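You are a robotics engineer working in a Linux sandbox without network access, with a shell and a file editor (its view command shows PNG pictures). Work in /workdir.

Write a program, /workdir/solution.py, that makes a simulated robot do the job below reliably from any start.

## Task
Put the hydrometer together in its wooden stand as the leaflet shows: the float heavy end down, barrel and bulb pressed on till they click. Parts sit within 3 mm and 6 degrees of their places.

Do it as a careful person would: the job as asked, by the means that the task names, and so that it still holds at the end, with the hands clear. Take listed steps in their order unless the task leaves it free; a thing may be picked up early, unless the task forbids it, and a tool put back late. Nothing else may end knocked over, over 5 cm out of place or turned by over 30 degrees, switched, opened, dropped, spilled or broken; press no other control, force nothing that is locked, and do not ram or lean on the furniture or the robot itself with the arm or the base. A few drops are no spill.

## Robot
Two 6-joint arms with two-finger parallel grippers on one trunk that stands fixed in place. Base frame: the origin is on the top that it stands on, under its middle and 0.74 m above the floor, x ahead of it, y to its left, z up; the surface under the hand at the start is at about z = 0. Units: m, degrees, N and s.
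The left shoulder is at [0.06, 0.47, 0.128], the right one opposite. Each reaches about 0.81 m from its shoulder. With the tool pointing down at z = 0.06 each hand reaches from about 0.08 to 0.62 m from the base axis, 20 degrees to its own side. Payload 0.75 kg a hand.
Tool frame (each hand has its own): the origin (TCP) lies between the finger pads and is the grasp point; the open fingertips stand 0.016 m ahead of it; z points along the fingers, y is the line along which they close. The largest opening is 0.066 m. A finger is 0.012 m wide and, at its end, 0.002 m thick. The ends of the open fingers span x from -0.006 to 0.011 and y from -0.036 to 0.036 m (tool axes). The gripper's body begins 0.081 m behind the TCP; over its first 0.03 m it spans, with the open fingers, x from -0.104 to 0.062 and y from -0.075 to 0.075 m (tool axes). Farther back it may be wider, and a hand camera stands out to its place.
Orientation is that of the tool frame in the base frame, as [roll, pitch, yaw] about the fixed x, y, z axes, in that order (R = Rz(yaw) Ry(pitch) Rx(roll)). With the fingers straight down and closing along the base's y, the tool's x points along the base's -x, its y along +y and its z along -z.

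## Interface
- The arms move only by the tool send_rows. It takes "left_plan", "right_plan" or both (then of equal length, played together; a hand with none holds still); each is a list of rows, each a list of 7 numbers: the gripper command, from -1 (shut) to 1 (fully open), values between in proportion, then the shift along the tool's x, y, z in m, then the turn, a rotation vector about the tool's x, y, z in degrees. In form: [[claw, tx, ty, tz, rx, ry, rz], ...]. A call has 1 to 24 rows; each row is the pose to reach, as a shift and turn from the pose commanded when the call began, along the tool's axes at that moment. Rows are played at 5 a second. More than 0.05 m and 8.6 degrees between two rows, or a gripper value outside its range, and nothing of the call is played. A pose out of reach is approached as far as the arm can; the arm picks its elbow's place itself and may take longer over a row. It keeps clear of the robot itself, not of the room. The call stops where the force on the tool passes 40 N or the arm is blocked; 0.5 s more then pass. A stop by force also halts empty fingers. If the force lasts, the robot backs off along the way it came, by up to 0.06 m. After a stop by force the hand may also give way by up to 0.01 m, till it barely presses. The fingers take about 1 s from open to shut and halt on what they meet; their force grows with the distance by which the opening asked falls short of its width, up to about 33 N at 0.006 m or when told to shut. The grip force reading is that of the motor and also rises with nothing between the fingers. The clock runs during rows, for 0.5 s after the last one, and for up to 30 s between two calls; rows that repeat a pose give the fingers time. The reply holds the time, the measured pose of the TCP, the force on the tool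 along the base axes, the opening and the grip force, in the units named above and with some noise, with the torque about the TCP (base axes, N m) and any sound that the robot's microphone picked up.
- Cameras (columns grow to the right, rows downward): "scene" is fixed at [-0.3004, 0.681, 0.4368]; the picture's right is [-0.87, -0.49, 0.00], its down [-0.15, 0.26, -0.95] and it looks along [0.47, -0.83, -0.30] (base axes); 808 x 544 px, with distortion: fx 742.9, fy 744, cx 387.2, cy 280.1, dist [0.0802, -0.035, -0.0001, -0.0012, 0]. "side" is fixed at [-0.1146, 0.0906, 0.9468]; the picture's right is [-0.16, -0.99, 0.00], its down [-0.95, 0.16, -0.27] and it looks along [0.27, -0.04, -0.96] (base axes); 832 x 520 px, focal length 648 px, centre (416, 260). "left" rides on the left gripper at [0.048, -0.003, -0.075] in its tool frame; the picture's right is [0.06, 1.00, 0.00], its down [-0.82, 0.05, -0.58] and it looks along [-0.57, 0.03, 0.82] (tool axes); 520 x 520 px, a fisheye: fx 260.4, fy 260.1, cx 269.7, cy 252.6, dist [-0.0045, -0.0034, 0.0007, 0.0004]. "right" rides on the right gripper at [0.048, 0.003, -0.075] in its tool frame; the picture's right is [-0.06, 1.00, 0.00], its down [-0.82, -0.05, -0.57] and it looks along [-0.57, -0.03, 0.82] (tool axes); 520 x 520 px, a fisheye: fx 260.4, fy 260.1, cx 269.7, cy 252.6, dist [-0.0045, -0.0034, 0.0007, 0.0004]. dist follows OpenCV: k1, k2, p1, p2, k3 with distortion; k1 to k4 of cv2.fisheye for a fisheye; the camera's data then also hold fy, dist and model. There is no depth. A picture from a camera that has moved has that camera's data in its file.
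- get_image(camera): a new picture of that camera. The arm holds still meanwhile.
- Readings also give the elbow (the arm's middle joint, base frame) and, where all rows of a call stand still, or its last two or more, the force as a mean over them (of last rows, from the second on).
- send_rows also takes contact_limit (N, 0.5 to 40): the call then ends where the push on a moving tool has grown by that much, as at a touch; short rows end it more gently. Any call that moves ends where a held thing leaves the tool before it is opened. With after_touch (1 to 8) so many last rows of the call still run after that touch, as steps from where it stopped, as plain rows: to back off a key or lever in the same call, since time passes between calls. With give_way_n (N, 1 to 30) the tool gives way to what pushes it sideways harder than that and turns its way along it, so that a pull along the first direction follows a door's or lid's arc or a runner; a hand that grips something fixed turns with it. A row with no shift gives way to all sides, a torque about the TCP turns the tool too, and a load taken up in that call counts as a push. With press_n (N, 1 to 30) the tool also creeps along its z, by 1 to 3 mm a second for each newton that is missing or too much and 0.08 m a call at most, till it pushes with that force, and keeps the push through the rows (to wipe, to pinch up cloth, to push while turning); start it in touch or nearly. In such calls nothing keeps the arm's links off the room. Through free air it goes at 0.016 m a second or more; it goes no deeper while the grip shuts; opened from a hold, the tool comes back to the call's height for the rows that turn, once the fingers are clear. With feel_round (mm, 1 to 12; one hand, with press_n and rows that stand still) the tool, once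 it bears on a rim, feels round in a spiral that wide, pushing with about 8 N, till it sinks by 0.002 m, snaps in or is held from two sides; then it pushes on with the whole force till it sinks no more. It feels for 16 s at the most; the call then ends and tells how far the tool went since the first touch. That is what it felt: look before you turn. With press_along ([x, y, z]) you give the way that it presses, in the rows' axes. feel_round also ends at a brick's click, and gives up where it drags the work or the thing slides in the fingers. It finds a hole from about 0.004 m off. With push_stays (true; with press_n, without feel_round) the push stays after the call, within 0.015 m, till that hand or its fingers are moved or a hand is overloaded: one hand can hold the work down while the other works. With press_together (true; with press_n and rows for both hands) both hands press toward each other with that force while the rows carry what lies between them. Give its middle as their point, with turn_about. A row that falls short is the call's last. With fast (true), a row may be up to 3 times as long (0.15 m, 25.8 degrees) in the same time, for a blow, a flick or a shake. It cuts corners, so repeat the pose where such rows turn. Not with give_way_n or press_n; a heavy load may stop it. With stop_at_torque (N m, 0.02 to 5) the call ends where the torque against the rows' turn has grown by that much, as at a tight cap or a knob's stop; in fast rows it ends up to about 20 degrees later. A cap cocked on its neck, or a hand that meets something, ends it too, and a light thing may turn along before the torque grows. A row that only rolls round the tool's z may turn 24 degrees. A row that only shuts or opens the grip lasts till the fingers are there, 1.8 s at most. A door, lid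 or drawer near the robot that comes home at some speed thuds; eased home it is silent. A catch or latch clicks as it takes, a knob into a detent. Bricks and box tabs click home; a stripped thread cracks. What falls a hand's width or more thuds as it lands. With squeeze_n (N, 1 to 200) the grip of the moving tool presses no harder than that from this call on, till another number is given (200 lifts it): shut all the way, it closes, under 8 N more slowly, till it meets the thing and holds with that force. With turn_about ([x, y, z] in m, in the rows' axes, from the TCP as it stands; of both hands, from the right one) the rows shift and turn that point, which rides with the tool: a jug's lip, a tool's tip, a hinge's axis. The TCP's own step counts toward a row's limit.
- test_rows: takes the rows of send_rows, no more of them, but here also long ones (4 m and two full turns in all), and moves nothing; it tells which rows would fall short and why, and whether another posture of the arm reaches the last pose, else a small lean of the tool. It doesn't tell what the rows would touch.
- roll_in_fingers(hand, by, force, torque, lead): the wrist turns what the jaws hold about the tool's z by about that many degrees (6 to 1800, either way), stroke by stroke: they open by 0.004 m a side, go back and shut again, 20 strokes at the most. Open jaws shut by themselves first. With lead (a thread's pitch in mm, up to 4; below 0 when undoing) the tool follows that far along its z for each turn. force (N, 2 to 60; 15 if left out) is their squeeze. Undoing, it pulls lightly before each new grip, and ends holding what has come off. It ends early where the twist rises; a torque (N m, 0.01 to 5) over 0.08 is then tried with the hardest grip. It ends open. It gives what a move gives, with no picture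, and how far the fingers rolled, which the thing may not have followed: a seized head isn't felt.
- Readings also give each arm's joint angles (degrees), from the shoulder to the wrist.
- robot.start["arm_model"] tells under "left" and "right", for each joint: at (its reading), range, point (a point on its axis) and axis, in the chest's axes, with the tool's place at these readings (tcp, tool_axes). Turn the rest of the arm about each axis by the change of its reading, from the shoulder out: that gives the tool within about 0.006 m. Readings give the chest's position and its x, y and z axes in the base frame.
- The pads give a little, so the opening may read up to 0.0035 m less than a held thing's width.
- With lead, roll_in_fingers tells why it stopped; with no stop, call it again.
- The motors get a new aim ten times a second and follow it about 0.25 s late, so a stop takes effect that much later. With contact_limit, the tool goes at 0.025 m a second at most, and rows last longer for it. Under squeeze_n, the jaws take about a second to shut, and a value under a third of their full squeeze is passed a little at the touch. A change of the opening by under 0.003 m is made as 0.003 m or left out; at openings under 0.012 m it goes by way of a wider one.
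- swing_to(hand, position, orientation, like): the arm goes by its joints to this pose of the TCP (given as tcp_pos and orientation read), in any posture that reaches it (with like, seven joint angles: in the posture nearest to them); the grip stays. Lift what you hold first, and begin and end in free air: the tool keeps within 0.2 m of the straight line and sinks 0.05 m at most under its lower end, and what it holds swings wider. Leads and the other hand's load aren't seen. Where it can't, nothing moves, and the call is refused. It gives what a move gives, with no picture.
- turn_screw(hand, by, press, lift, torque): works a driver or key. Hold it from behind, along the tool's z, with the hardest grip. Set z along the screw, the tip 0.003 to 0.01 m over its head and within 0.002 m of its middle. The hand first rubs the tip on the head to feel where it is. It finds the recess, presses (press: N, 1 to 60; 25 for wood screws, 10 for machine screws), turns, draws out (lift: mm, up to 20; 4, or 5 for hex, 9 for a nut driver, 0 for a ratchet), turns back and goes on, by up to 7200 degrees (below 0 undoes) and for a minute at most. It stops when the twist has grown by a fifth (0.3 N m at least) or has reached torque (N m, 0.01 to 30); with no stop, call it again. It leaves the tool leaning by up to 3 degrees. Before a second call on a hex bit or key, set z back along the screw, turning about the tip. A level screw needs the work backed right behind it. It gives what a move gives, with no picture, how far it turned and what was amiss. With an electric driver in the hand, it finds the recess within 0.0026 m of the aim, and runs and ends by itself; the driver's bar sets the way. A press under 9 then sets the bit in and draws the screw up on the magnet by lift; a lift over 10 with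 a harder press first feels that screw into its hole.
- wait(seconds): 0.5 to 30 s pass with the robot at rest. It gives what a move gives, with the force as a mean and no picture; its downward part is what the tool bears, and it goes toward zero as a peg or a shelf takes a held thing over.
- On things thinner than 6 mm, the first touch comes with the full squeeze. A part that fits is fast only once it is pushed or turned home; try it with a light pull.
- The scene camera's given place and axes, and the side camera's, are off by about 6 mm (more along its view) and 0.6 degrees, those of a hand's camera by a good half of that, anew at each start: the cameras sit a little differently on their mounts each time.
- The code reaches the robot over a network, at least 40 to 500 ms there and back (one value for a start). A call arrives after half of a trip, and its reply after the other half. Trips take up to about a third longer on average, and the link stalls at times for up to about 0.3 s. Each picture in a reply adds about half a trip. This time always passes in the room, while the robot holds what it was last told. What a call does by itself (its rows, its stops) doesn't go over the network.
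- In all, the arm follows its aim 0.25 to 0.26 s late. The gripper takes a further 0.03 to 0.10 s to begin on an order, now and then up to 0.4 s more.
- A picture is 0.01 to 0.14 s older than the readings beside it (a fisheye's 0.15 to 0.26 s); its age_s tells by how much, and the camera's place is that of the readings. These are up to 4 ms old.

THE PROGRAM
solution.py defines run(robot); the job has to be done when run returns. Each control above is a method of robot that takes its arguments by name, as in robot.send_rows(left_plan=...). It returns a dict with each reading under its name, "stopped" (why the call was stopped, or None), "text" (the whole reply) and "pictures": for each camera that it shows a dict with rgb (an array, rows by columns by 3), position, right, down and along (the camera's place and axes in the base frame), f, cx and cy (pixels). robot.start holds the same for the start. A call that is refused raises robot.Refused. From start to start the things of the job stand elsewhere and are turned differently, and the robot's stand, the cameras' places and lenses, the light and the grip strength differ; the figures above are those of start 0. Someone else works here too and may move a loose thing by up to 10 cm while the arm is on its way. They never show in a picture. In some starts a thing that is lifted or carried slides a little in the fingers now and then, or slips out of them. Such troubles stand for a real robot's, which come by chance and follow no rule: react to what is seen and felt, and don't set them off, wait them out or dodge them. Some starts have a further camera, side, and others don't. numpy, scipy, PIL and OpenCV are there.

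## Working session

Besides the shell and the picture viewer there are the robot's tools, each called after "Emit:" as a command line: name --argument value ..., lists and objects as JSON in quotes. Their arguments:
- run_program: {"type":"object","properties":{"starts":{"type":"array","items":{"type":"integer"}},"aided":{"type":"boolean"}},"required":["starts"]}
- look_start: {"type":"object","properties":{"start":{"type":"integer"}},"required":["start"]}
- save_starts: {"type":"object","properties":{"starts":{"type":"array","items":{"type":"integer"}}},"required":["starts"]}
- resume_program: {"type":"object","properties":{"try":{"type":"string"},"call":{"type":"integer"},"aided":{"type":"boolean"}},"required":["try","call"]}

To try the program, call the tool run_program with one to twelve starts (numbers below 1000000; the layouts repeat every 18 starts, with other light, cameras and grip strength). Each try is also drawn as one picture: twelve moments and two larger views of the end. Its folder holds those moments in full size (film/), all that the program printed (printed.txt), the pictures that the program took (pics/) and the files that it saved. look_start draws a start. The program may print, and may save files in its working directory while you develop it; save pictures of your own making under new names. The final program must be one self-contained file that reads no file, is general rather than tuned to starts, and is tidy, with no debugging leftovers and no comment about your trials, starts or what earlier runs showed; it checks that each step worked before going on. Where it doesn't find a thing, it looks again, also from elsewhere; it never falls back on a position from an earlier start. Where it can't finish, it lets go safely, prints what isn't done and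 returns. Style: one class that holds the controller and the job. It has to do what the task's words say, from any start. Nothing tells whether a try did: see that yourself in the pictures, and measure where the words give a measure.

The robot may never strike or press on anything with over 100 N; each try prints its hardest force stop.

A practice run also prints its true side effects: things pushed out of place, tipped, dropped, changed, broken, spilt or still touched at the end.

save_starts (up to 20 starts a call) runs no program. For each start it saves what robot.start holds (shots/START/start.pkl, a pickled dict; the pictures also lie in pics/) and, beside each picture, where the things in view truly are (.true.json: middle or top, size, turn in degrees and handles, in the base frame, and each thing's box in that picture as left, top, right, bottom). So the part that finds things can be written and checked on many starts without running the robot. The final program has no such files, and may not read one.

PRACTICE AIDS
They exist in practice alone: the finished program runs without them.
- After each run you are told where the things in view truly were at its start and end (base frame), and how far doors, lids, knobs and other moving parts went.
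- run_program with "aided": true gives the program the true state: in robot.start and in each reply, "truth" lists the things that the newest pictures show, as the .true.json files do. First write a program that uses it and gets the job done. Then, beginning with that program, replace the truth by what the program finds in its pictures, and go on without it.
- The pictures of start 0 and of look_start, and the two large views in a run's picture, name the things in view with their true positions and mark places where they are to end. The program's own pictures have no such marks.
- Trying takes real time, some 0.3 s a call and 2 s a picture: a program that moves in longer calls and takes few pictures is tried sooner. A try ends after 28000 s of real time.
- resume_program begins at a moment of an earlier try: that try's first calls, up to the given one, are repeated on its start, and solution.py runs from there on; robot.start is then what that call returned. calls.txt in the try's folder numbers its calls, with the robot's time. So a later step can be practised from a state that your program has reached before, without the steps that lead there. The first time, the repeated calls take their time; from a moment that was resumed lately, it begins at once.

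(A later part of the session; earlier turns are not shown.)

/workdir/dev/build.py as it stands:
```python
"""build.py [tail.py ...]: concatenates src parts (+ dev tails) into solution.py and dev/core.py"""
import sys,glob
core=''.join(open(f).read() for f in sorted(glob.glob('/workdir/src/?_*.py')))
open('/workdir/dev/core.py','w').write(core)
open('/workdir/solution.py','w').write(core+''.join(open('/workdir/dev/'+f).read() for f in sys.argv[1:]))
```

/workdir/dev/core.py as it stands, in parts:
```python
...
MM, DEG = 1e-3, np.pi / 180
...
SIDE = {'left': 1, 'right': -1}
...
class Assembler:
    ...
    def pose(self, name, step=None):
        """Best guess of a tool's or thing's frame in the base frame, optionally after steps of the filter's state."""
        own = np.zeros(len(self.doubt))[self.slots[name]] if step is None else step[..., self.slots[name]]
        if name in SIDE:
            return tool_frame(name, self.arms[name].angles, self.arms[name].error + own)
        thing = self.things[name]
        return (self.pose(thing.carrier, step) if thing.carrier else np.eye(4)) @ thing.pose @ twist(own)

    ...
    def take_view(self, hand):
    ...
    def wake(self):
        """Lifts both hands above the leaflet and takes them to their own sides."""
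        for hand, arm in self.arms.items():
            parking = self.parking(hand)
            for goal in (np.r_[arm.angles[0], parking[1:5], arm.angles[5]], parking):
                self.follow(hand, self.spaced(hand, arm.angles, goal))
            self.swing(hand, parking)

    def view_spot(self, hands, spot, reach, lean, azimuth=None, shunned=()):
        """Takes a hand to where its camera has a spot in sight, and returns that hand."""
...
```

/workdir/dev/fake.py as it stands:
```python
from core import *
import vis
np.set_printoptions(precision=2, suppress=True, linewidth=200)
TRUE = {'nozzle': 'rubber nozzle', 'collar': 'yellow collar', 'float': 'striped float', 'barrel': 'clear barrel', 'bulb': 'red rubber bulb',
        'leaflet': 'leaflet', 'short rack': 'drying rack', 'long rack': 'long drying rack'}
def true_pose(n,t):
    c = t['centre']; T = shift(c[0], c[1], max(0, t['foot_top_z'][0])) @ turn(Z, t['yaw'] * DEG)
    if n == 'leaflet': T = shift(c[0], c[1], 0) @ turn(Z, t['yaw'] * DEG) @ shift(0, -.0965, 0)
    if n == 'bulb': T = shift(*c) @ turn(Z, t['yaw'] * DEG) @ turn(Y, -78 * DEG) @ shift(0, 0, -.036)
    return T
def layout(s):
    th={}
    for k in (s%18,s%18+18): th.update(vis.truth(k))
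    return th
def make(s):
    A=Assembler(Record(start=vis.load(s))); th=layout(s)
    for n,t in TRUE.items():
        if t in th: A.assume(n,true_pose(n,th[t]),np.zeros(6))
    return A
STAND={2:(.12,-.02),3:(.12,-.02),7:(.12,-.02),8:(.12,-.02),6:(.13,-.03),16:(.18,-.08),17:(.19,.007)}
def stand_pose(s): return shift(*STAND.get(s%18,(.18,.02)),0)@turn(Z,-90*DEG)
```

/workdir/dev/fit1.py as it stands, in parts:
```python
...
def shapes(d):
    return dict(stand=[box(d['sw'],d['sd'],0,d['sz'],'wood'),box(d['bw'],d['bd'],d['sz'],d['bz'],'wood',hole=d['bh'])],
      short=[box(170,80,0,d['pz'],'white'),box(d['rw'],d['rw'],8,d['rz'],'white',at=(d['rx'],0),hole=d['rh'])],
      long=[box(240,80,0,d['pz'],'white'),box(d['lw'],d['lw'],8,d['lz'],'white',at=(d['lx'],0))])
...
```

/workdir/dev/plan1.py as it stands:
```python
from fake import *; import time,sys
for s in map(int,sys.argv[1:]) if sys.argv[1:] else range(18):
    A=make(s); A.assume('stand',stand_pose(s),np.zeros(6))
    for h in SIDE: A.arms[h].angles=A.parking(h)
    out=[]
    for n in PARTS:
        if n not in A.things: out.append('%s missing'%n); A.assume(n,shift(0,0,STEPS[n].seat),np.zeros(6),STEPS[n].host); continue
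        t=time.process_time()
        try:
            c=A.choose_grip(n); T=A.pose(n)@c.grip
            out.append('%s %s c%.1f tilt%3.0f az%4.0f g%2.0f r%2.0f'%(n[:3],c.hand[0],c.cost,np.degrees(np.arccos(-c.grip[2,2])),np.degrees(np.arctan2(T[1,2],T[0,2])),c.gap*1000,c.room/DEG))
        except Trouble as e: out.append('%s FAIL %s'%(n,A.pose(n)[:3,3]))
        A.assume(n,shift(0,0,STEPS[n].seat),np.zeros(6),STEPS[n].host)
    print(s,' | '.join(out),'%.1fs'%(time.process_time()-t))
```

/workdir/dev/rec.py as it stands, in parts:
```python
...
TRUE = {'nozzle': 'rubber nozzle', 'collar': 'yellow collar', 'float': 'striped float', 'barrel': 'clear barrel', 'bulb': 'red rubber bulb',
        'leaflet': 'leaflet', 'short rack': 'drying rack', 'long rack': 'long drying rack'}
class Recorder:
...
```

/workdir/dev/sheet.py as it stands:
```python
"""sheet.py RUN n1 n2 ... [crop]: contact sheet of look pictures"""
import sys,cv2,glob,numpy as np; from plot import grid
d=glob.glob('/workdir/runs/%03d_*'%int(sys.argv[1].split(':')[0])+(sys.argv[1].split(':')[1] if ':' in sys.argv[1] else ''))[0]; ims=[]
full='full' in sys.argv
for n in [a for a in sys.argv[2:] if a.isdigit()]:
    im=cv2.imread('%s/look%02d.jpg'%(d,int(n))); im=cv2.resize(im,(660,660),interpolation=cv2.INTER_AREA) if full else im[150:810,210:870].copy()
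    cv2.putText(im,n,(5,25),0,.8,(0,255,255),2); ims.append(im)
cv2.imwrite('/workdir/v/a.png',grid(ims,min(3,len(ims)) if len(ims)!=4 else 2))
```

```bash
cd /workdir; ls runs/ | tail -30; cat runs/018_start9/printed.txt | cut -c1-420 | tail -90; python dev/sheet.py 18 62 64 66 68 84 86
```

```text
003_start0
004_start0
004_start2
005_start0
006_start0
007_start0
008_start0
008_start6
009_start0
010_start0
011_start0
012_start0
013_start0
014_start0
015_start0
016_start9
017_start9
018_start9
OFFSET (0, 0)
L47 c250 r sta+ sho+ noz+ bar+ col+ err [-0.6  0.9  1.3] tilt 0.2 0 [ 6.7  0.  19.9] (1.0 0.2 145.8 b1.8 f0)(-0.3 0.4 146.2 b4.2 f1)(-0.9 0.6 145.2 b5.2 f3)
L48 c254 r sta+ sho+ noz+ bar+ col+ err [-1.2  1.4  1. ] tilt 0.5 0 [ 6.7  0.  19.9] (0.0 0.4 136.4 b0.0 f2)(0.1 0.4 134.2 b0.0 f3)(0.0 0.3 134.0 b1.8 f4)(0.1 -0.0 133.3 b3.1 f4)(-0.3 0.2 133.2 b4.9 f7)(0.6 -0.2 129.4 b3.2 f2)True
(0.2 -1.4 128.4 b1.0 f1)(-0.2 -1.5 126.7 b1.3 f3)(0.0 0.2 126.6 b3.2 f3)(-0.4 0.6 125.5 b4.0 f2)(-0.3 0.3 119.6 b4.1 f4)(-0.2 -0.2 113.9 b4.5 f4)(0.7 0.0 107.7 b4.2 f4)(-0.4 0.4 104.5 b7.1 f4)False

L49 c269 r sta+ sho+ noz+ bar+ col- err [-1.   1.  -0.6] tilt 1.6 7 [ 6.7  0.  19.9]   !! call 270 t 338.4 None [('heard', 'thud')]

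L50 c271 r sta+ sho+ bar- col+ 
L51 c273 r sta+ sho+ lon+ bar- col+ flo+ ===== float

L52 c277 r sta+ sho+ lon+ col+ flo+ 
L53 c279 r sta+ lon+ noz+ col+ flo+ 
L54 c283 r sta+ lon+ col+ flo+ grip 0.0054

L55 c286 r sta+ sho+ lon+ col+ flo+ err [-0.7 -0.8  0.6] tilt 0.4 1 [40.1  0.  87.5] 
L56 c289 r sta+ sho+ lon+ bar- col+ flo+ err [-0.3  0.3  0.9] tilt 0.5 1 [40.2 -0.  87.7] 
OFFSET (0, 0)
L57 c293 r sta+ sho+ lon+ bar- col+ flo+ err [-0.3  0.3  1.5] tilt 0.2 1 [40.3 -0.1 87.8] (-1.0 0.7 139.6 b0.0 f6)
L58 c295 r sta+ sho+ lon+ bar- col+ flo+ err [-1.   0.5  0.9] tilt 0.5 1 [40.4 -0.1 87.9] (-0.8 2.1 137.5 b0.0 f6)(0.4 1.7 135.9 b0.3 f6)(-0.4 0.2 133.1 b0.0 f6)(0.4 -0.8 131.8 b0.6 f6)(0.4 -0.7 130.3 b1.1 f6)(0.1 -0.6 128.3 b1.2 f3)True
(-0.7 -0.3 124.9 b0.0 f6)(0.7 -0.9 121.1 b2.1 f3)(-0.7 -0.4 115.5 b2.5 f4)(-0.0 0.5 108.0 b1.1 f5)(-0.0 0.3 102.1 b1.2 f4)(0.3 0.2 96.4 b1.4 f4)(0.9 0.2 89.9 b1.0 f3)(0.2 0.7 84.8 b1.9 f4)(-0.1 1.0 78.7 b1.8 f3)(-0.5 0.9 73.2 b2.3 f3)(0.1 -1.2 65.4 b0.5 f3)(-0.1 -1.3 64.9 b2.0 f1)(-0.4 -1.0 64.9 b4.0 f2)(0.3 -0.3 62.7 b3.8 f2)(0.1 -0.2 61.6 b4.7 f3)(1.0 0.9 58.3 b3.4 f2)True

L59 c318 r sta+ sho+ lon+ bar- col+ err [-0.7  0.6  0.4] tilt 0.2 1 [40.4 -0.1 87.9] 
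L60 c320 r sta+ sho+ lon+ bar- col+ 
L61 c322 r sta+ sho+ lon+ bar- col+ ===== bulb

L62 c328 r lon+ bul+ 
L63 c330 r lon+ bul+ 
L64 c333 r lon+ bul+ squeeze 1 0.0486
squeeze 2 0.0486
squeeze 3 0.0459
squeeze 5 0.0462
squeeze 8 0.0462
squeeze 15 0.044
squeeze 200 0.0397
grip 0.0397

L65 c350 r lon+ bul+ err [ 0.2 -0.1  1. ] tilt 78.1 78 [37.  -0.1 34. ] 
L66 c354 r sho+ bar+ bul- err [-0.6  1.2  2. ] tilt 0.4 1 [37. -0. 34.] 
OFFSET (1, 0)
L67 c358 r sho+ bar+ bul- err [-1.3  2.   2.4] tilt 0.8 2 [37. -0. 34.] (0.1 -0.8 141.8 b0.0 f2)(1.2 -0.4 139.6 b0.0 f2)
L68 c361 r sho+ bar+ bul- err [-0.7  1.2  2.7] tilt 0.7 2 [37. -0. 34.] (1.1 0.4 139.2 b0.7 f2)(1.7 0.6 136.7 b0.2 f2)(0.7 1.6 135.9 b1.4 f4)(-0.4 2.2 135.6 b3.1 f6)(0.3 2.8 135.4 b4.9 f8)(0.7 1.5 135.1 b6.6 f8)False

OFFSET (-1, 0)
L69 c371 r sho+ bar+ bul- err [-0.8  1.6  2.3] tilt 0.6 2 [37. -0. 34.] (-1.2 0.7 143.7 b0.0 f3)(-0.0 1.2 139.9 b0.0 f2)
L70 c374 r sho+ bar+ bul- err [-1.2  1.6  3. ] tilt 0.7 2 [37. -0. 34.] (-1.2 1.6 139.5 b0.6 f4)(-0.8 0.8 137.9 b1.0 f2)(-1.4 0.7 136.5 b1.6 f4)(-2.3 0.8 136.5 b3.6 f5)(-2.7 1.4 136.2 b5.3 f8)False

OFFSET (0, 1)
L71 c383 r sho+ bar+ bul- err [-0.9  2.2  1.8] tilt 1.0 1 [37. -0. 34.] (-0.8 0.2 143.3 b0.0 f1)(0.3 0.9 141.6 b0.2 f2)(0.2 0.9 140.3 b0.9 f3)
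L72 c387 r sho+ bar+ bul- err [-1.1  1.8  2.2] tilt 0.9 2 [37. -0. 34.] (-0.0 1.3 138.9 b0.0 f3)(0.1 1.8 136.7 b0.0 f3)(-0.1 2.5 135.0 b0.3 f4)(0.1 1.9 132.4 b0.0 f2)(0.4 1.4 130.1 b0.0 f3)(0.1 1.6 128.5 b0.4 f3)True

OFFSET (0, -1)
L73 c397 r sho+ bar+ bul- err [-1.4  1.9  2. ] tilt 1.2 2 [37. -0. 34.] (0.2 0.5 140.3 b0.0 f3)
L74 c399 r sho+ bar+ bul- err [-1.7  1.8  2.1] tilt 1.1 2 [37. -0. 34.] (0.4 1.2 138.8 b0.0 f2)(0.3 0.6 137.0 b0.2 f3)(-0.5 0.2 135.5 b0.7 f5)(-1.3 -0.5 135.4 b2.6 f6)(-1.4 -0.2 135.2 b4.4 f8)(-0.3 -0.2 135.0 b6.2 f9)False

OFFSET (2, 0)
L75 c409 r sho+ bar+ bul- err [-0.8  1.5  2.4] tilt 0.7 1 [37. -0. 34.] (0.3 -1.4 140.3 b0.0 f2)
L76 c411 r sho+ bar+ bul- err [-1.2  2.1  2.2] tilt 0.8 2 [37. -0. 34.] (2.2 1.3 137.7 b0.0 f2)(2.4 1.9 136.2 b0.5 f3)(1.7 0.9 135.4 b1.7 f2)(0.6 0.7 135.2 b3.5 f5)(1.1 0.7 135.0 b5.3 f7)False

OFFSET (-2, 0)
L77 c420 r sho+ bar+ bul- err [-0.8  0.9  1.2] tilt 1.3 2 [37. -0. 34.] (-1.4 2.1 141.3 b0.0 f1)(-3.0 -0.1 140.2 b1.0 f2)
L78 c423 r sho+ bar+ bul- err [-0.4  0.9  2. ] tilt 1.3 2 [37. -0. 34.] (-3.1 0.6 139.0 b0.1 f3)(-1.9 0.2 135.2 b0.0 f2)(-2.8 0.4 135.1 b1.9 f5)(-3.4 0.7 134.8 b3.6 f7)(-2.1 0.7 134.7 b5.5 f9)False

OFFSET (0, 2)
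L79 c432 r sho+ bar+ bul- err [0.3 1.3 1.6] tilt 1.2 2 [37. -0. 34.] (0.5 2.3 140.4 b0.0 f-2)
L80 c434 r sho+ bar+ bul- err [-0.2  0.7  1.5] tilt 1.2 2 [37. -0. 34.] (-0.5 2.6 137.5 b0.0 f-0)(-1.2 3.4 138.3 b2.8 f2)(-1.5 2.7 135.8 b2.4 f2)(-2.1 2.5 134.9 b3.4 f6)(-0.6 1.5 134.8 b5.3 f7)False

OFFSET (0, -2)
L81 c443 r sho+ bar+ bul- err [0.  0.7 1.7] tilt 0.9 1 [37. -0. 34.] (-1.1 -2.4 145.0 b0.5 f3)(-0.5 -1.7 142.7 b0.2 f4)(0.4 -2.2 138.7 b0.0 f2)
L82 c447 r sho+ bar+ bul- err [0.1 0.5 1.8] tilt 0.8 1 [37. -0. 34.] (0.2 -2.3 138.4 b0.8 f2)(-0.7 -1.6 136.8 b1.3 f3)(-0.8 -1.6 134.9 b1.4 f4)(-1.6 -1.5 134.7 b3.2 f7)(-1.2 -1.5 134.8 b5.2 f9)False

OFFSET (0, 0)
L83 c456 r sho+ bar+ bul- err [0.7 0.5 0.9] tilt 1.0 1 [37. -0. 34.] (0.0 1.1 143.3 b0.0 f3)(0.7 1.0 141.8 b0.5 f3)(-0.4 -0.1 140.2 b0.8 f2)
L84 c460 r sho+ bar+ bul- err [0.9 0.2 1. ] tilt 1.1 1 [37. -0. 34.] (0.2 -0.5 137.1 b0.0 f3)(-0.9 -0.1 134.8 b0.0 f3)(-1.5 0.0 134.4 b1.6 f5)(-1.8 0.7 134.3 b3.5 f7)(-0.2 0.8 134.6 b5.8 f8)False

L85 c466 r sho+ bar+ bul- err [0.2 0.8 1.1] tilt 1.9 1 [37. -0. 34.]    press 0 True [ -1.78   1.56 134.2 ] [-0.25 -1.02 -0.57  0.81 -0.04 -0.81] [-1.3 -1.9 14. ] 
   press 3 True [ -1.87   1.7  134.18] [-0.19 -1.02 -0.57  0.53 -0.13 -0.59] [-0.1 -1.1 16.8] 
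   press 6 True [ -1.63   2.53 133.58] [-0.19 -0.97 -0.59  0.11 -0.15 -0.34] [ 0.6 -0.3 19.9] 
   press 9 True [ -0.36   0.86 125.73] [-0.25 -0.48 -0.11  0.85  0.04 -0.9 ] [-0.1 -1.1 18.9] 
   press 12 True [ -0.5    0.92 125.42] [-0.26 -0.45 -0.06  1.   -0.04 -1.11] [-1.3 -4.5 22.3] 
   press 15 True [  0.07   0.03 124.76] [-0.26 -0.47  0.02  1.16  0.13 -1.2 ] [-0.8 -2.1 26. ] 
   press 18 True [  0.63  -2.31 121.69] [-0.07 -0.29  0.12  1.    0.37 -0.62] [-1.6 -3.5 27.2] 
   press 21 True [  0.95  -3.69 119.75] [ 0.14 -0.2   0.23  0.62  0.38 -0.32] [-1.9 -2.8 27.3] 
   press 24 True [  1.13  -3.88 118.69] [ 0.13 -0.15  0.36  0.84  0.33 -0.62] [-0.9 -3.4 32.9] 
   press 27 True [  4.16  -0.52 109.16] [-0.15  0.43  0.86  0.25  0.37 -1.4 ] [-1.6 -5.4 29.6] 
   press 30 True [  4.07  -1.23 108.3 ] [-0.    0.49  0.89 -0.19  0.26 -0.32] [-1.6 -4.8 30.2] 
   eased [  3.83  -3.46 108.86] [-1.2 -3.9 -0.8]

L86 c479 r sho+ bar- bul- err [ -2.4   4.6 -17.2] tilt 2.0 23 [37. -0. 34.] 
L87 c481 r sho+ bar- bul- 
L88 c483 r sta+ sho+ lea+ bar- col+ bul- 
```

View /workdir/v/a.png

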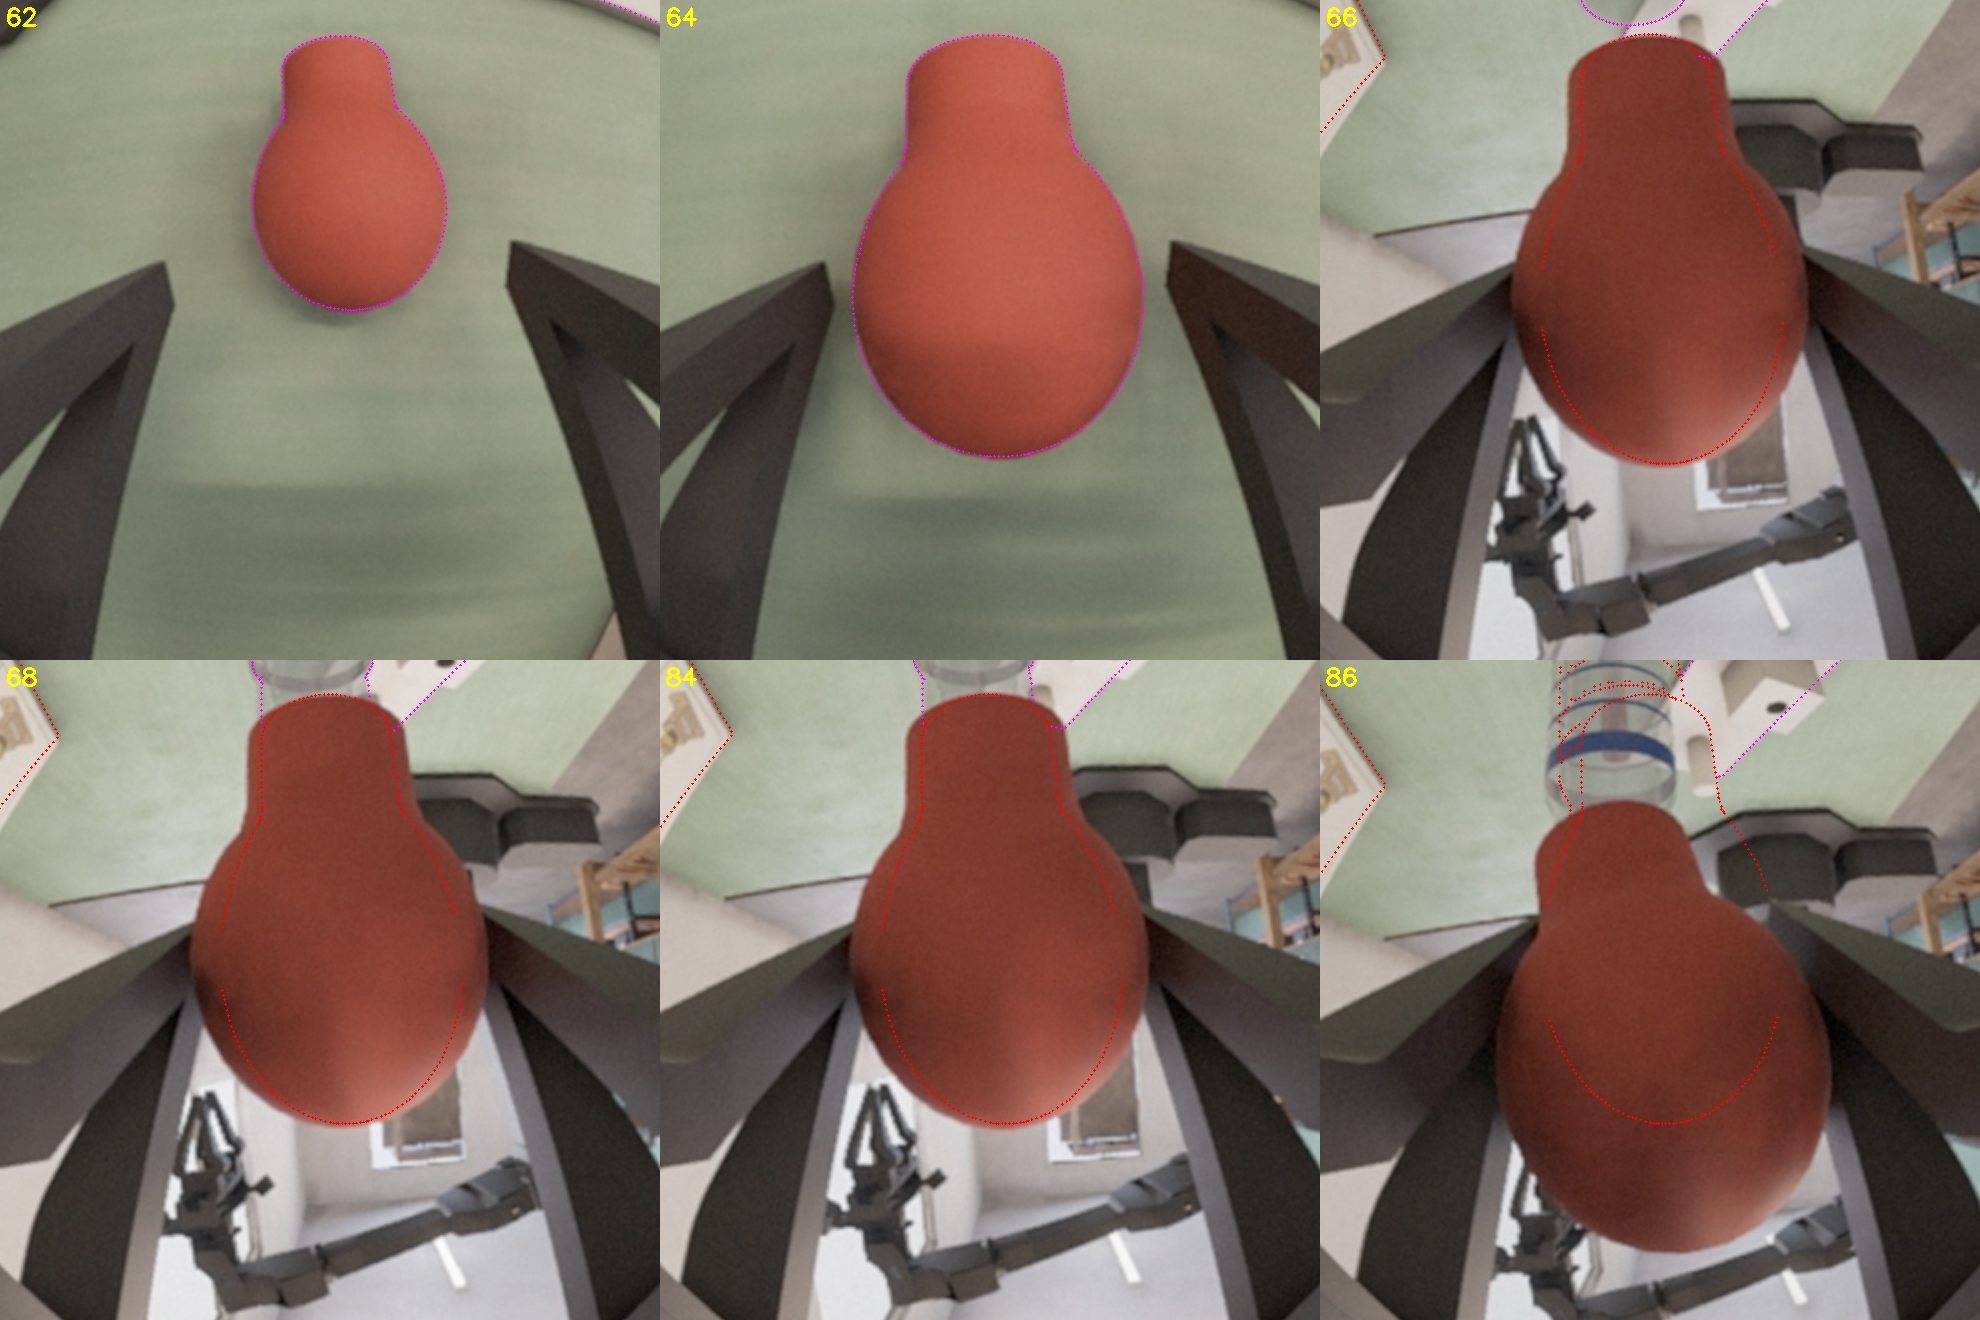

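```bash
cd /workdir; python dev/sheet.py 18 65 66 47 50 58 88 full
```

```text
(no output)
```

View /workdir/v/a.png

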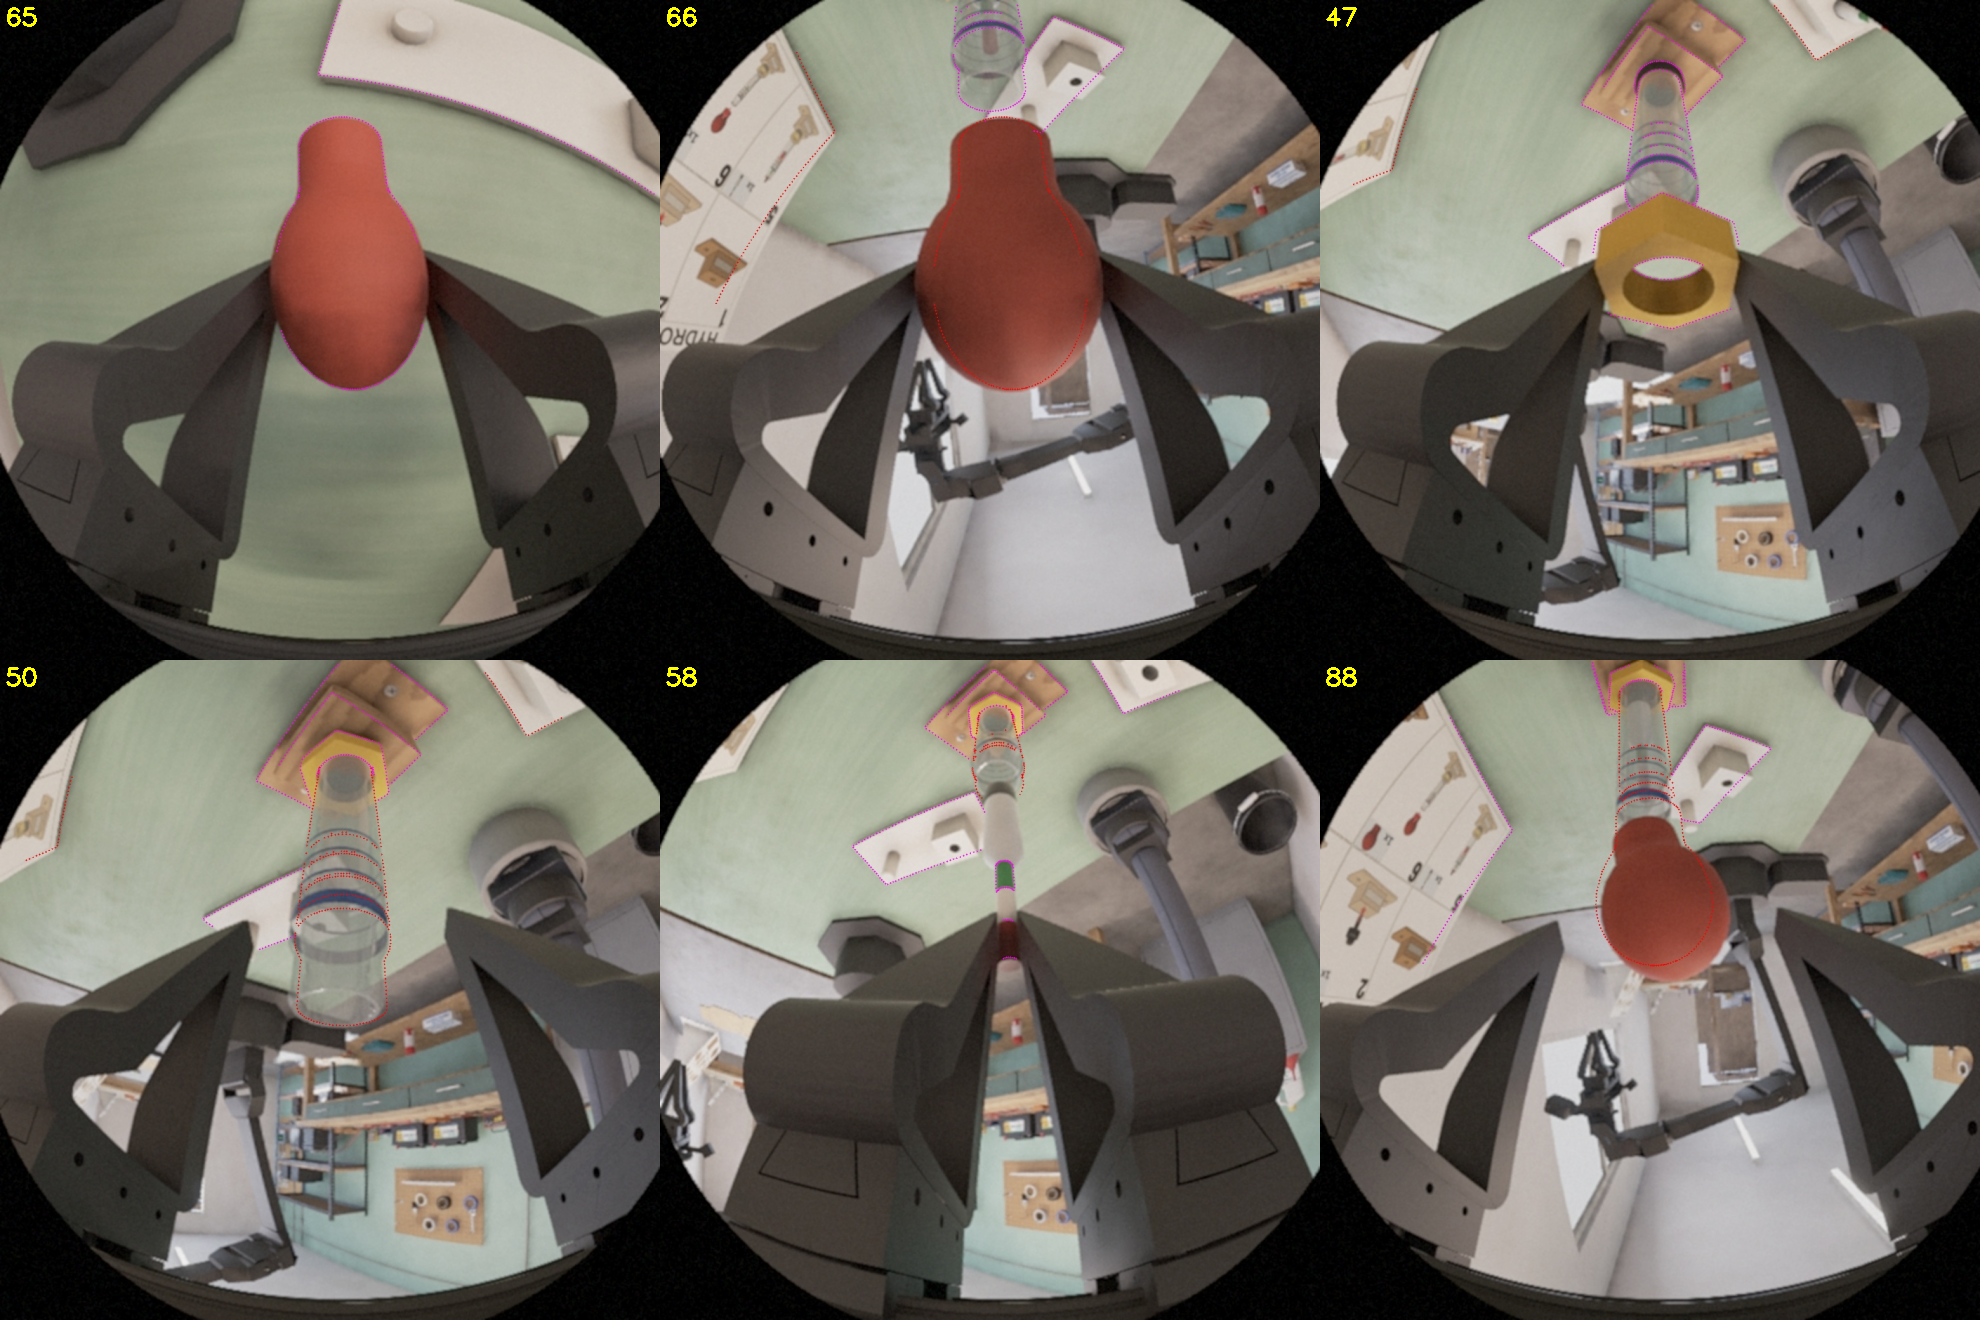

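```bash
cd /workdir
python dev/build.py rec.py t1.py; cd dev; python plan1.py; python - <<'E'
from fake import *
for s in range(18):
    th=layout(s)
    print(s, ' | '.join('%s %.0f,%.0f,%.0f y%.0f t%.0f'%(n[:5],*(np.array(th[t]['centre'])*1000),th[t]['yaw'],th[t].get('tilt',0)) for n,t in TRUE.items() if t in th))
E
```

```text
0 noz l c0.8 tilt 35 az-162 g17 r 6 | bar l c0.7 tilt 20 az-166 g60 r30 | col r c3.1 tilt 35 az 174 g 2 r 6 | flo r c0.3 tilt 25 az 150 g44 r16 | bul r c1.2 tilt 55 az  74 g14 r12 0.2s
1 noz l c0.2 tilt 25 az-149 g33 r14 | bar l c0.7 tilt 20 az 162 g31 r17 | collar FAIL [ 0.15 -0.04  0.  ] | flo r c0.3 tilt 25 az 150 g44 r16 | bul r c2.3 tilt 50 az 179 g 8 r 3 0.2s
2 noz r c0.6 tilt 30 az 147 g33 r15 | bar r c2.1 tilt 40 az-159 g22 r 7 | collar FAIL [0.12 0.04 0.01] | flo l c0.8 tilt 30 az-148 g44 r15 | bul l c2.1 tilt 60 az  13 g14 r 6 0.2s
3 noz r c0.6 tilt 30 az 133 g33 r30 | bar r c1.6 tilt 25 az-179 g60 r26 | col l c3.6 tilt 25 az 105 g 2 r 9 | flo l c0.8 tilt 30 az-140 g44 r21 | bulb FAIL [0.08 0.14 0.02] 0.1s
4 noz r c1.0 tilt 30 az 130 g12 r 4 | bar l c0.7 tilt 20 az 153 g34 r12 | col r c2.7 tilt 30 az-163 g 2 r17 | flo r c0.3 tilt 25 az 144 g44 r26 | bul r c1.8 tilt 45 az 155 g13 r 4 0.2s
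5 noz l c0.4 tilt 25 az-165 g32 r 6 | bar l c1.7 tilt 45 az 160 g14 r12 | col r c2.7 tilt 30 az 155 g 2 r 9 | flo r c0.3 tilt 25 az 138 g44 r26 | bul r c1.7 tilt 60 az 136 g 9 r32 0.3s
6 noz r c0.4 tilt 25 az 149 g33 r10 | bar l c1.8 tilt 30 az 150 g24 r 9 | col r c3.6 tilt 45 az 165 g 1 r 6 | flo r c0.4 tilt 25 az 165 g44 r27 | bul r c3.8 tilt 60 az 154 g 3 r11 0.2s
7 noz r c0.6 tilt 30 az 145 g33 r11 | bar r c2.0 tilt 40 az-162 g22 r16 | col r c3.1 tilt 35 az 157 g 2 r17 | flo l c1.1 tilt 40 az-160 g38 r 6 | bul l c1.9 tilt 55 az  58 g14 r 7 0.2s
8 noz r c0.6 tilt 30 az 153 g33 r15 | bar r c2.4 tilt 50 az-170 g23 r10 | col r c2.9 tilt 30 az  85 g 2 r 7 | flo l c0.8 tilt 30 az-150 g44 r16 | bulb FAIL [0.05 0.22 0.02] 0.1s
9 noz l c1.0 tilt 35 az-166 g18 r 4 | bar l c0.7 tilt 20 az 155 g37 r15 | col r c2.7 tilt 30 az 105 g 2 r21 | flo r c0.3 tilt 25 az 152 g42 r10 | bul r c1.0 tilt 50 az-174 g14 r40 0.2s
10 noz l c1.2 tilt 45 az-175 g11 r15 | bar l c0.9 tilt 25 az 172 g34 r 8 | col r c2.8 tilt 25 az  84 g 2 r10 | flo r c0.3 tilt 25 az 150 g44 r16 | bulb FAIL [ 0.07 -0.14  0.02] 0.1s
11 noz l c0.5 tilt 30 az-158 g24 r 7 | bar l c1.4 tilt 35 az 178 g12 r19 | col l c2.7 tilt 30 az-104 g 2 r10 | flo r c0.3 tilt 25 az 150 g44 r16 | bulb FAIL [ 0.05 -0.22  0.02] 0.2s
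12 noz l c0.7 tilt 35 az 154 g22 r 7 | bar l c0.7 tilt 20 az-166 g60 r27 | collar FAIL [ 0.19 -0.04  0.  ] | flo r c0.3 tilt 25 az 149 g44 r15 | bul r c1.4 tilt 55 az   3 g14 r 5 0.2s
13 noz l c0.2 tilt 25 az-141 g33 r26 | bar l c1.4 tilt 35 az 152 g14 r 9 | collar FAIL [ 0.26 -0.21  0.  ] | flo r c0.3 tilt 25 az 140 g44 r26 | bul r c2.0 tilt 60 az-152 g 8 r 6 0.2s
14 noz l c0.6 tilt 30 az-167 g26 r 5 | bar l c0.7 tilt 20 az 175 g27 r21 | col r c2.8 tilt 25 az 164 g 2 r15 | flo r c0.3 tilt 25 az 137 g44 r33 | bul r c1.6 tilt 50 az 176 g 8 r 8 0.3s
15 noz r c1.7 tilt 40 az 167 g 7 r 5 | bar l c0.7 tilt 20 az 169 g19 r18 | col r c2.8 tilt 25 az 132 g 2 r35 | flo r c0.3 tilt 25 az 150 g44 r16 | bul r c3.5 tilt 45 az 150 g 3 r 5 0.2s
16 noz l c0.9 tilt 40 az-128 g24 r14 | bar l c1.1 tilt 20 az-141 g60 r23 | collar FAIL [ 0.28 -0.36  0.  ] | flo r c0.2 tilt 25 az 124 g44 r45 | bul r c7.9 tilt 95 az 172 g 2 r 0 0.1s
17 noz l c0.2 tilt 25 az-141 g33 r26 | bar l c1.7 tilt 45 az 162 g16 r10 | col r c3.7 tilt 50 az 160 g 1 r 5 | flo r c0.2 tilt 25 az 143 g44 r22 | bulb FAIL [0.08 0.03 0.02] 0.3s
0 nozzl 102,14,30 y128 t0 | colla 48,-170,7 y114 t0 | float 160,-135,56 y-90 t0 | barre 229,239,76 y-126 t0 | bulb 261,-94,23 y74 t78 | leafl 456,-37,133 y-103 t0 | short 203,203,25 y-126 t0 | long  160,-220,20 y-90 t0
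1 nozzl 250,-71,30 y-109 t0 | colla 152,-44,13 y2 t16 | float 160,-135,56 y-90 t0 | barre 185,289,76 y-88 t0 | bulb 43,-167,23 y-165 t78 | leafl 468,-68,133 y-87 t0 | short 187,244,25 y-88 t0 | long  160,-220,20 y-90 t0
2 nozzl 217,19,30 y17 t0 | colla 115,38,15 y-49 t0 | float 119,158,56 y122 t0 | barre 37,-259,76 y101 t0 | bulb 273,152,23 y13 t78 | short 28,-215,25 y101 t0 | long  75,231,20 y122 t0
3 nozzl 251,-324,30 y-127 t0 | colla 219,345,13 y-135 t18 | float 169,139,56 y70 t0 | barre 189,-225,76 y121 t0 | bulb 41,130,23 y11 t78 | short 166,-186,25 y121 t0 | long  198,219,20 y70 t0
4 nozzl 152,68,38 y-90 t0 | colla 93,-289,7 y-43 t0 | float 232,-133,56 y-96 t0 | barre 130,236,76 y-107 t0 | bulb 45,-118,23 y155 t78 | leafl 485,54,133 y-91 t0 | short 117,193,25 y-107 t0 | long  223,-217,20 y-96 t0
5 nozzl 98,117,30 y85 t0 | colla 68,-188,7 y35 t0 | float 187,-188,56 y-62 t0 | barre 41,287,76 y-60 t0 | bulb 318,-125,23 y136 t78 | leafl 489,-60,133 y-83 t0 | short 63,248,25 y-60 t0 | long  228,-263,20 y-62 t0
6 nozzl 221,86,30 y79 t0 | colla 35,-123,7 y165 t0 | float 172,-224,56 y-75 t0 | barre 85,261,76 y-90 t0 | bulb 62,-234,23 y111 t78 | leafl 426,-51,133 y-100 t0 | short 85,216,25 y-90 t0 | long  194,-306,20 y-75 t0
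7 nozzl 217,96,30 y165 t0 | colla 173,-67,11 y-23 t12 | float 54,103,56 y100 t0 | barre 70,-275,76 y108 t0 | bulb 222,307,23 y58 t78 | short 56,-232,25 y108 t0 | long  38,186,20 y100 t0
8 nozzl 203,-13,30 y-77 t0 | colla 284,174,7 y-35 t0 | float 140,135,56 y90 t0 | barre 13,-252,76 y70 t0 | bulb 28,249,23 y-54 t78 | short 28,-210,25 y70 t0 | long  140,220,20 y90 t0
9 nozzl 94,-6,30 y114 t0 | colla 258,-86,7 y165 t0 | float 128,-109,56 y-98 t0 | barre 146,241,76 y-115 t0 | bulb 231,-300,23 y-174 t78 | leafl 445,11,133 y-100 t0 | short 127,200,25 y-115 t0 | long  116,-193,20 y-98 t0
10 nozzl 54,311,30 y105 t0 | colla 242,-167,7 y-96 t0 | float 160,-135,56 y-90 t0 | barre 89,207,76 y-98 t0 | bulb 37,-125,23 y-17 t78 | leafl 403,47,133 y-96 t0 | short 83,163,25 y-98 t0 | long  160,-220,20 y-90 t0
11 nozzl 98,93,30 y42 t0 | colla 262,-138,7 y-44 t0 | float 160,-135,56 y-90 t0 | barre 118,313,76 y-72 t0 | bulb 32,-191,23 y-67 t78 | leafl 458,-69,133 y-98 t0 | short 132,270,25 y-72 t0 | long  160,-220,20 y-90 t0
12 nozzl 37,312,30 y84 t0 | colla 189,-43,15 y83 t23 | float 137,-160,56 y-121 t0 | barre 278,293,76 y-86 t0 | bulb 278,-170,23 y3 t78 | leafl 475,82,133 y-100 t0 | short 282,248,25 y-86 t0 | long  94,-233,20 y-121 t0
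13 nozzl 205,164,30 y-171 t0 | colla 264,-206,13 y-37 t18 | float 218,-151,56 y-90 t0 | barre 62,277,76 y-58 t0 | bulb 116,-174,23 y-126 t78 | leafl 444,143,133 y-107 t0 | short 86,239,25 y-58 t0 | long  218,-236,20 y-90 t0
14 nozzl 92,82,30 y123 t0 | colla 142,-331,7 y-76 t0 | float 254,-173,56 y-93 t0 | barre 199,314,76 y-75 t0 | bulb 103,-96,23 y-168 t78 | leafl 442,51,133 y-98 t0 | short 210,271,25 y-75 t0 | long  250,-258,20 y-93 t0
15 nozzl 61,-75,30 y-43 t0 | colla 254,-187,7 y-48 t0 | float 160,-135,56 y-90 t0 | barre 184,319,76 y-121 t0 | bulb 9,-220,23 y126 t78 | leafl 441,-73,133 y-101 t0 | short 161,280,25 y-121 t0 | long  160,-220,20 y-90 t0
16 nozzl 120,237,30 y112 t0 | colla 277,-358,14 y-124 t21 | float 287,-241,56 y-116 t0 | barre 207,167,76 y-91 t0 | bulb 52,-189,23 y43 t78 | leafl 483,4,133 y-80 t0 | short 206,122,25 y-91 t0 | long  249,-317,20 y-116 t0
17 nozzl 225,146,30 y129 t0 | colla -2,-168,7 y160 t0 | float 178,-165,56 y-77 t0 | barre 31,274,76 y-58 t0 | bulb 104,2,23 y136 t78 | leafl 455,89,133 y-70 t0 | short 55,236,25 y-58 t0 | long  197,-248,20 y-77 t0
```

```bash
cd /workdir; cat > dev/t2.py <<'E'


def run(robot):
    R = Recorder(robot); A = Assembler(R); views = []
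    try:
        A.wake()
        for h in SIDE:
            s = SIDE[h]
            for x, y, az in ((.19, .25, -90), (.19, .04, -90), (.2, .15, 0), (.2, .15, 180)):
                A.view_spot([h], (x, y * s, 0), .27, 0, az * s * DEG)
                last = R.calls[-1][2]; v = A.take_view(h)
                views.append(dict(hand=h, reply=last, shot=R.calls[-1][2]))
                print(h, np.round(A.pose(h)[:3, 3], 3), np.round(A.arms[h].angles / DEG))
        R.get_image(camera='scene')
    except Exception: traceback.print_exc()
    pickle.dump(dict(start=R.start, views=views, truth=R.truth), open('survey.pkl', 'wb'))
E
python dev/build.py rec.py t2.py
```

```text
(no output)
```

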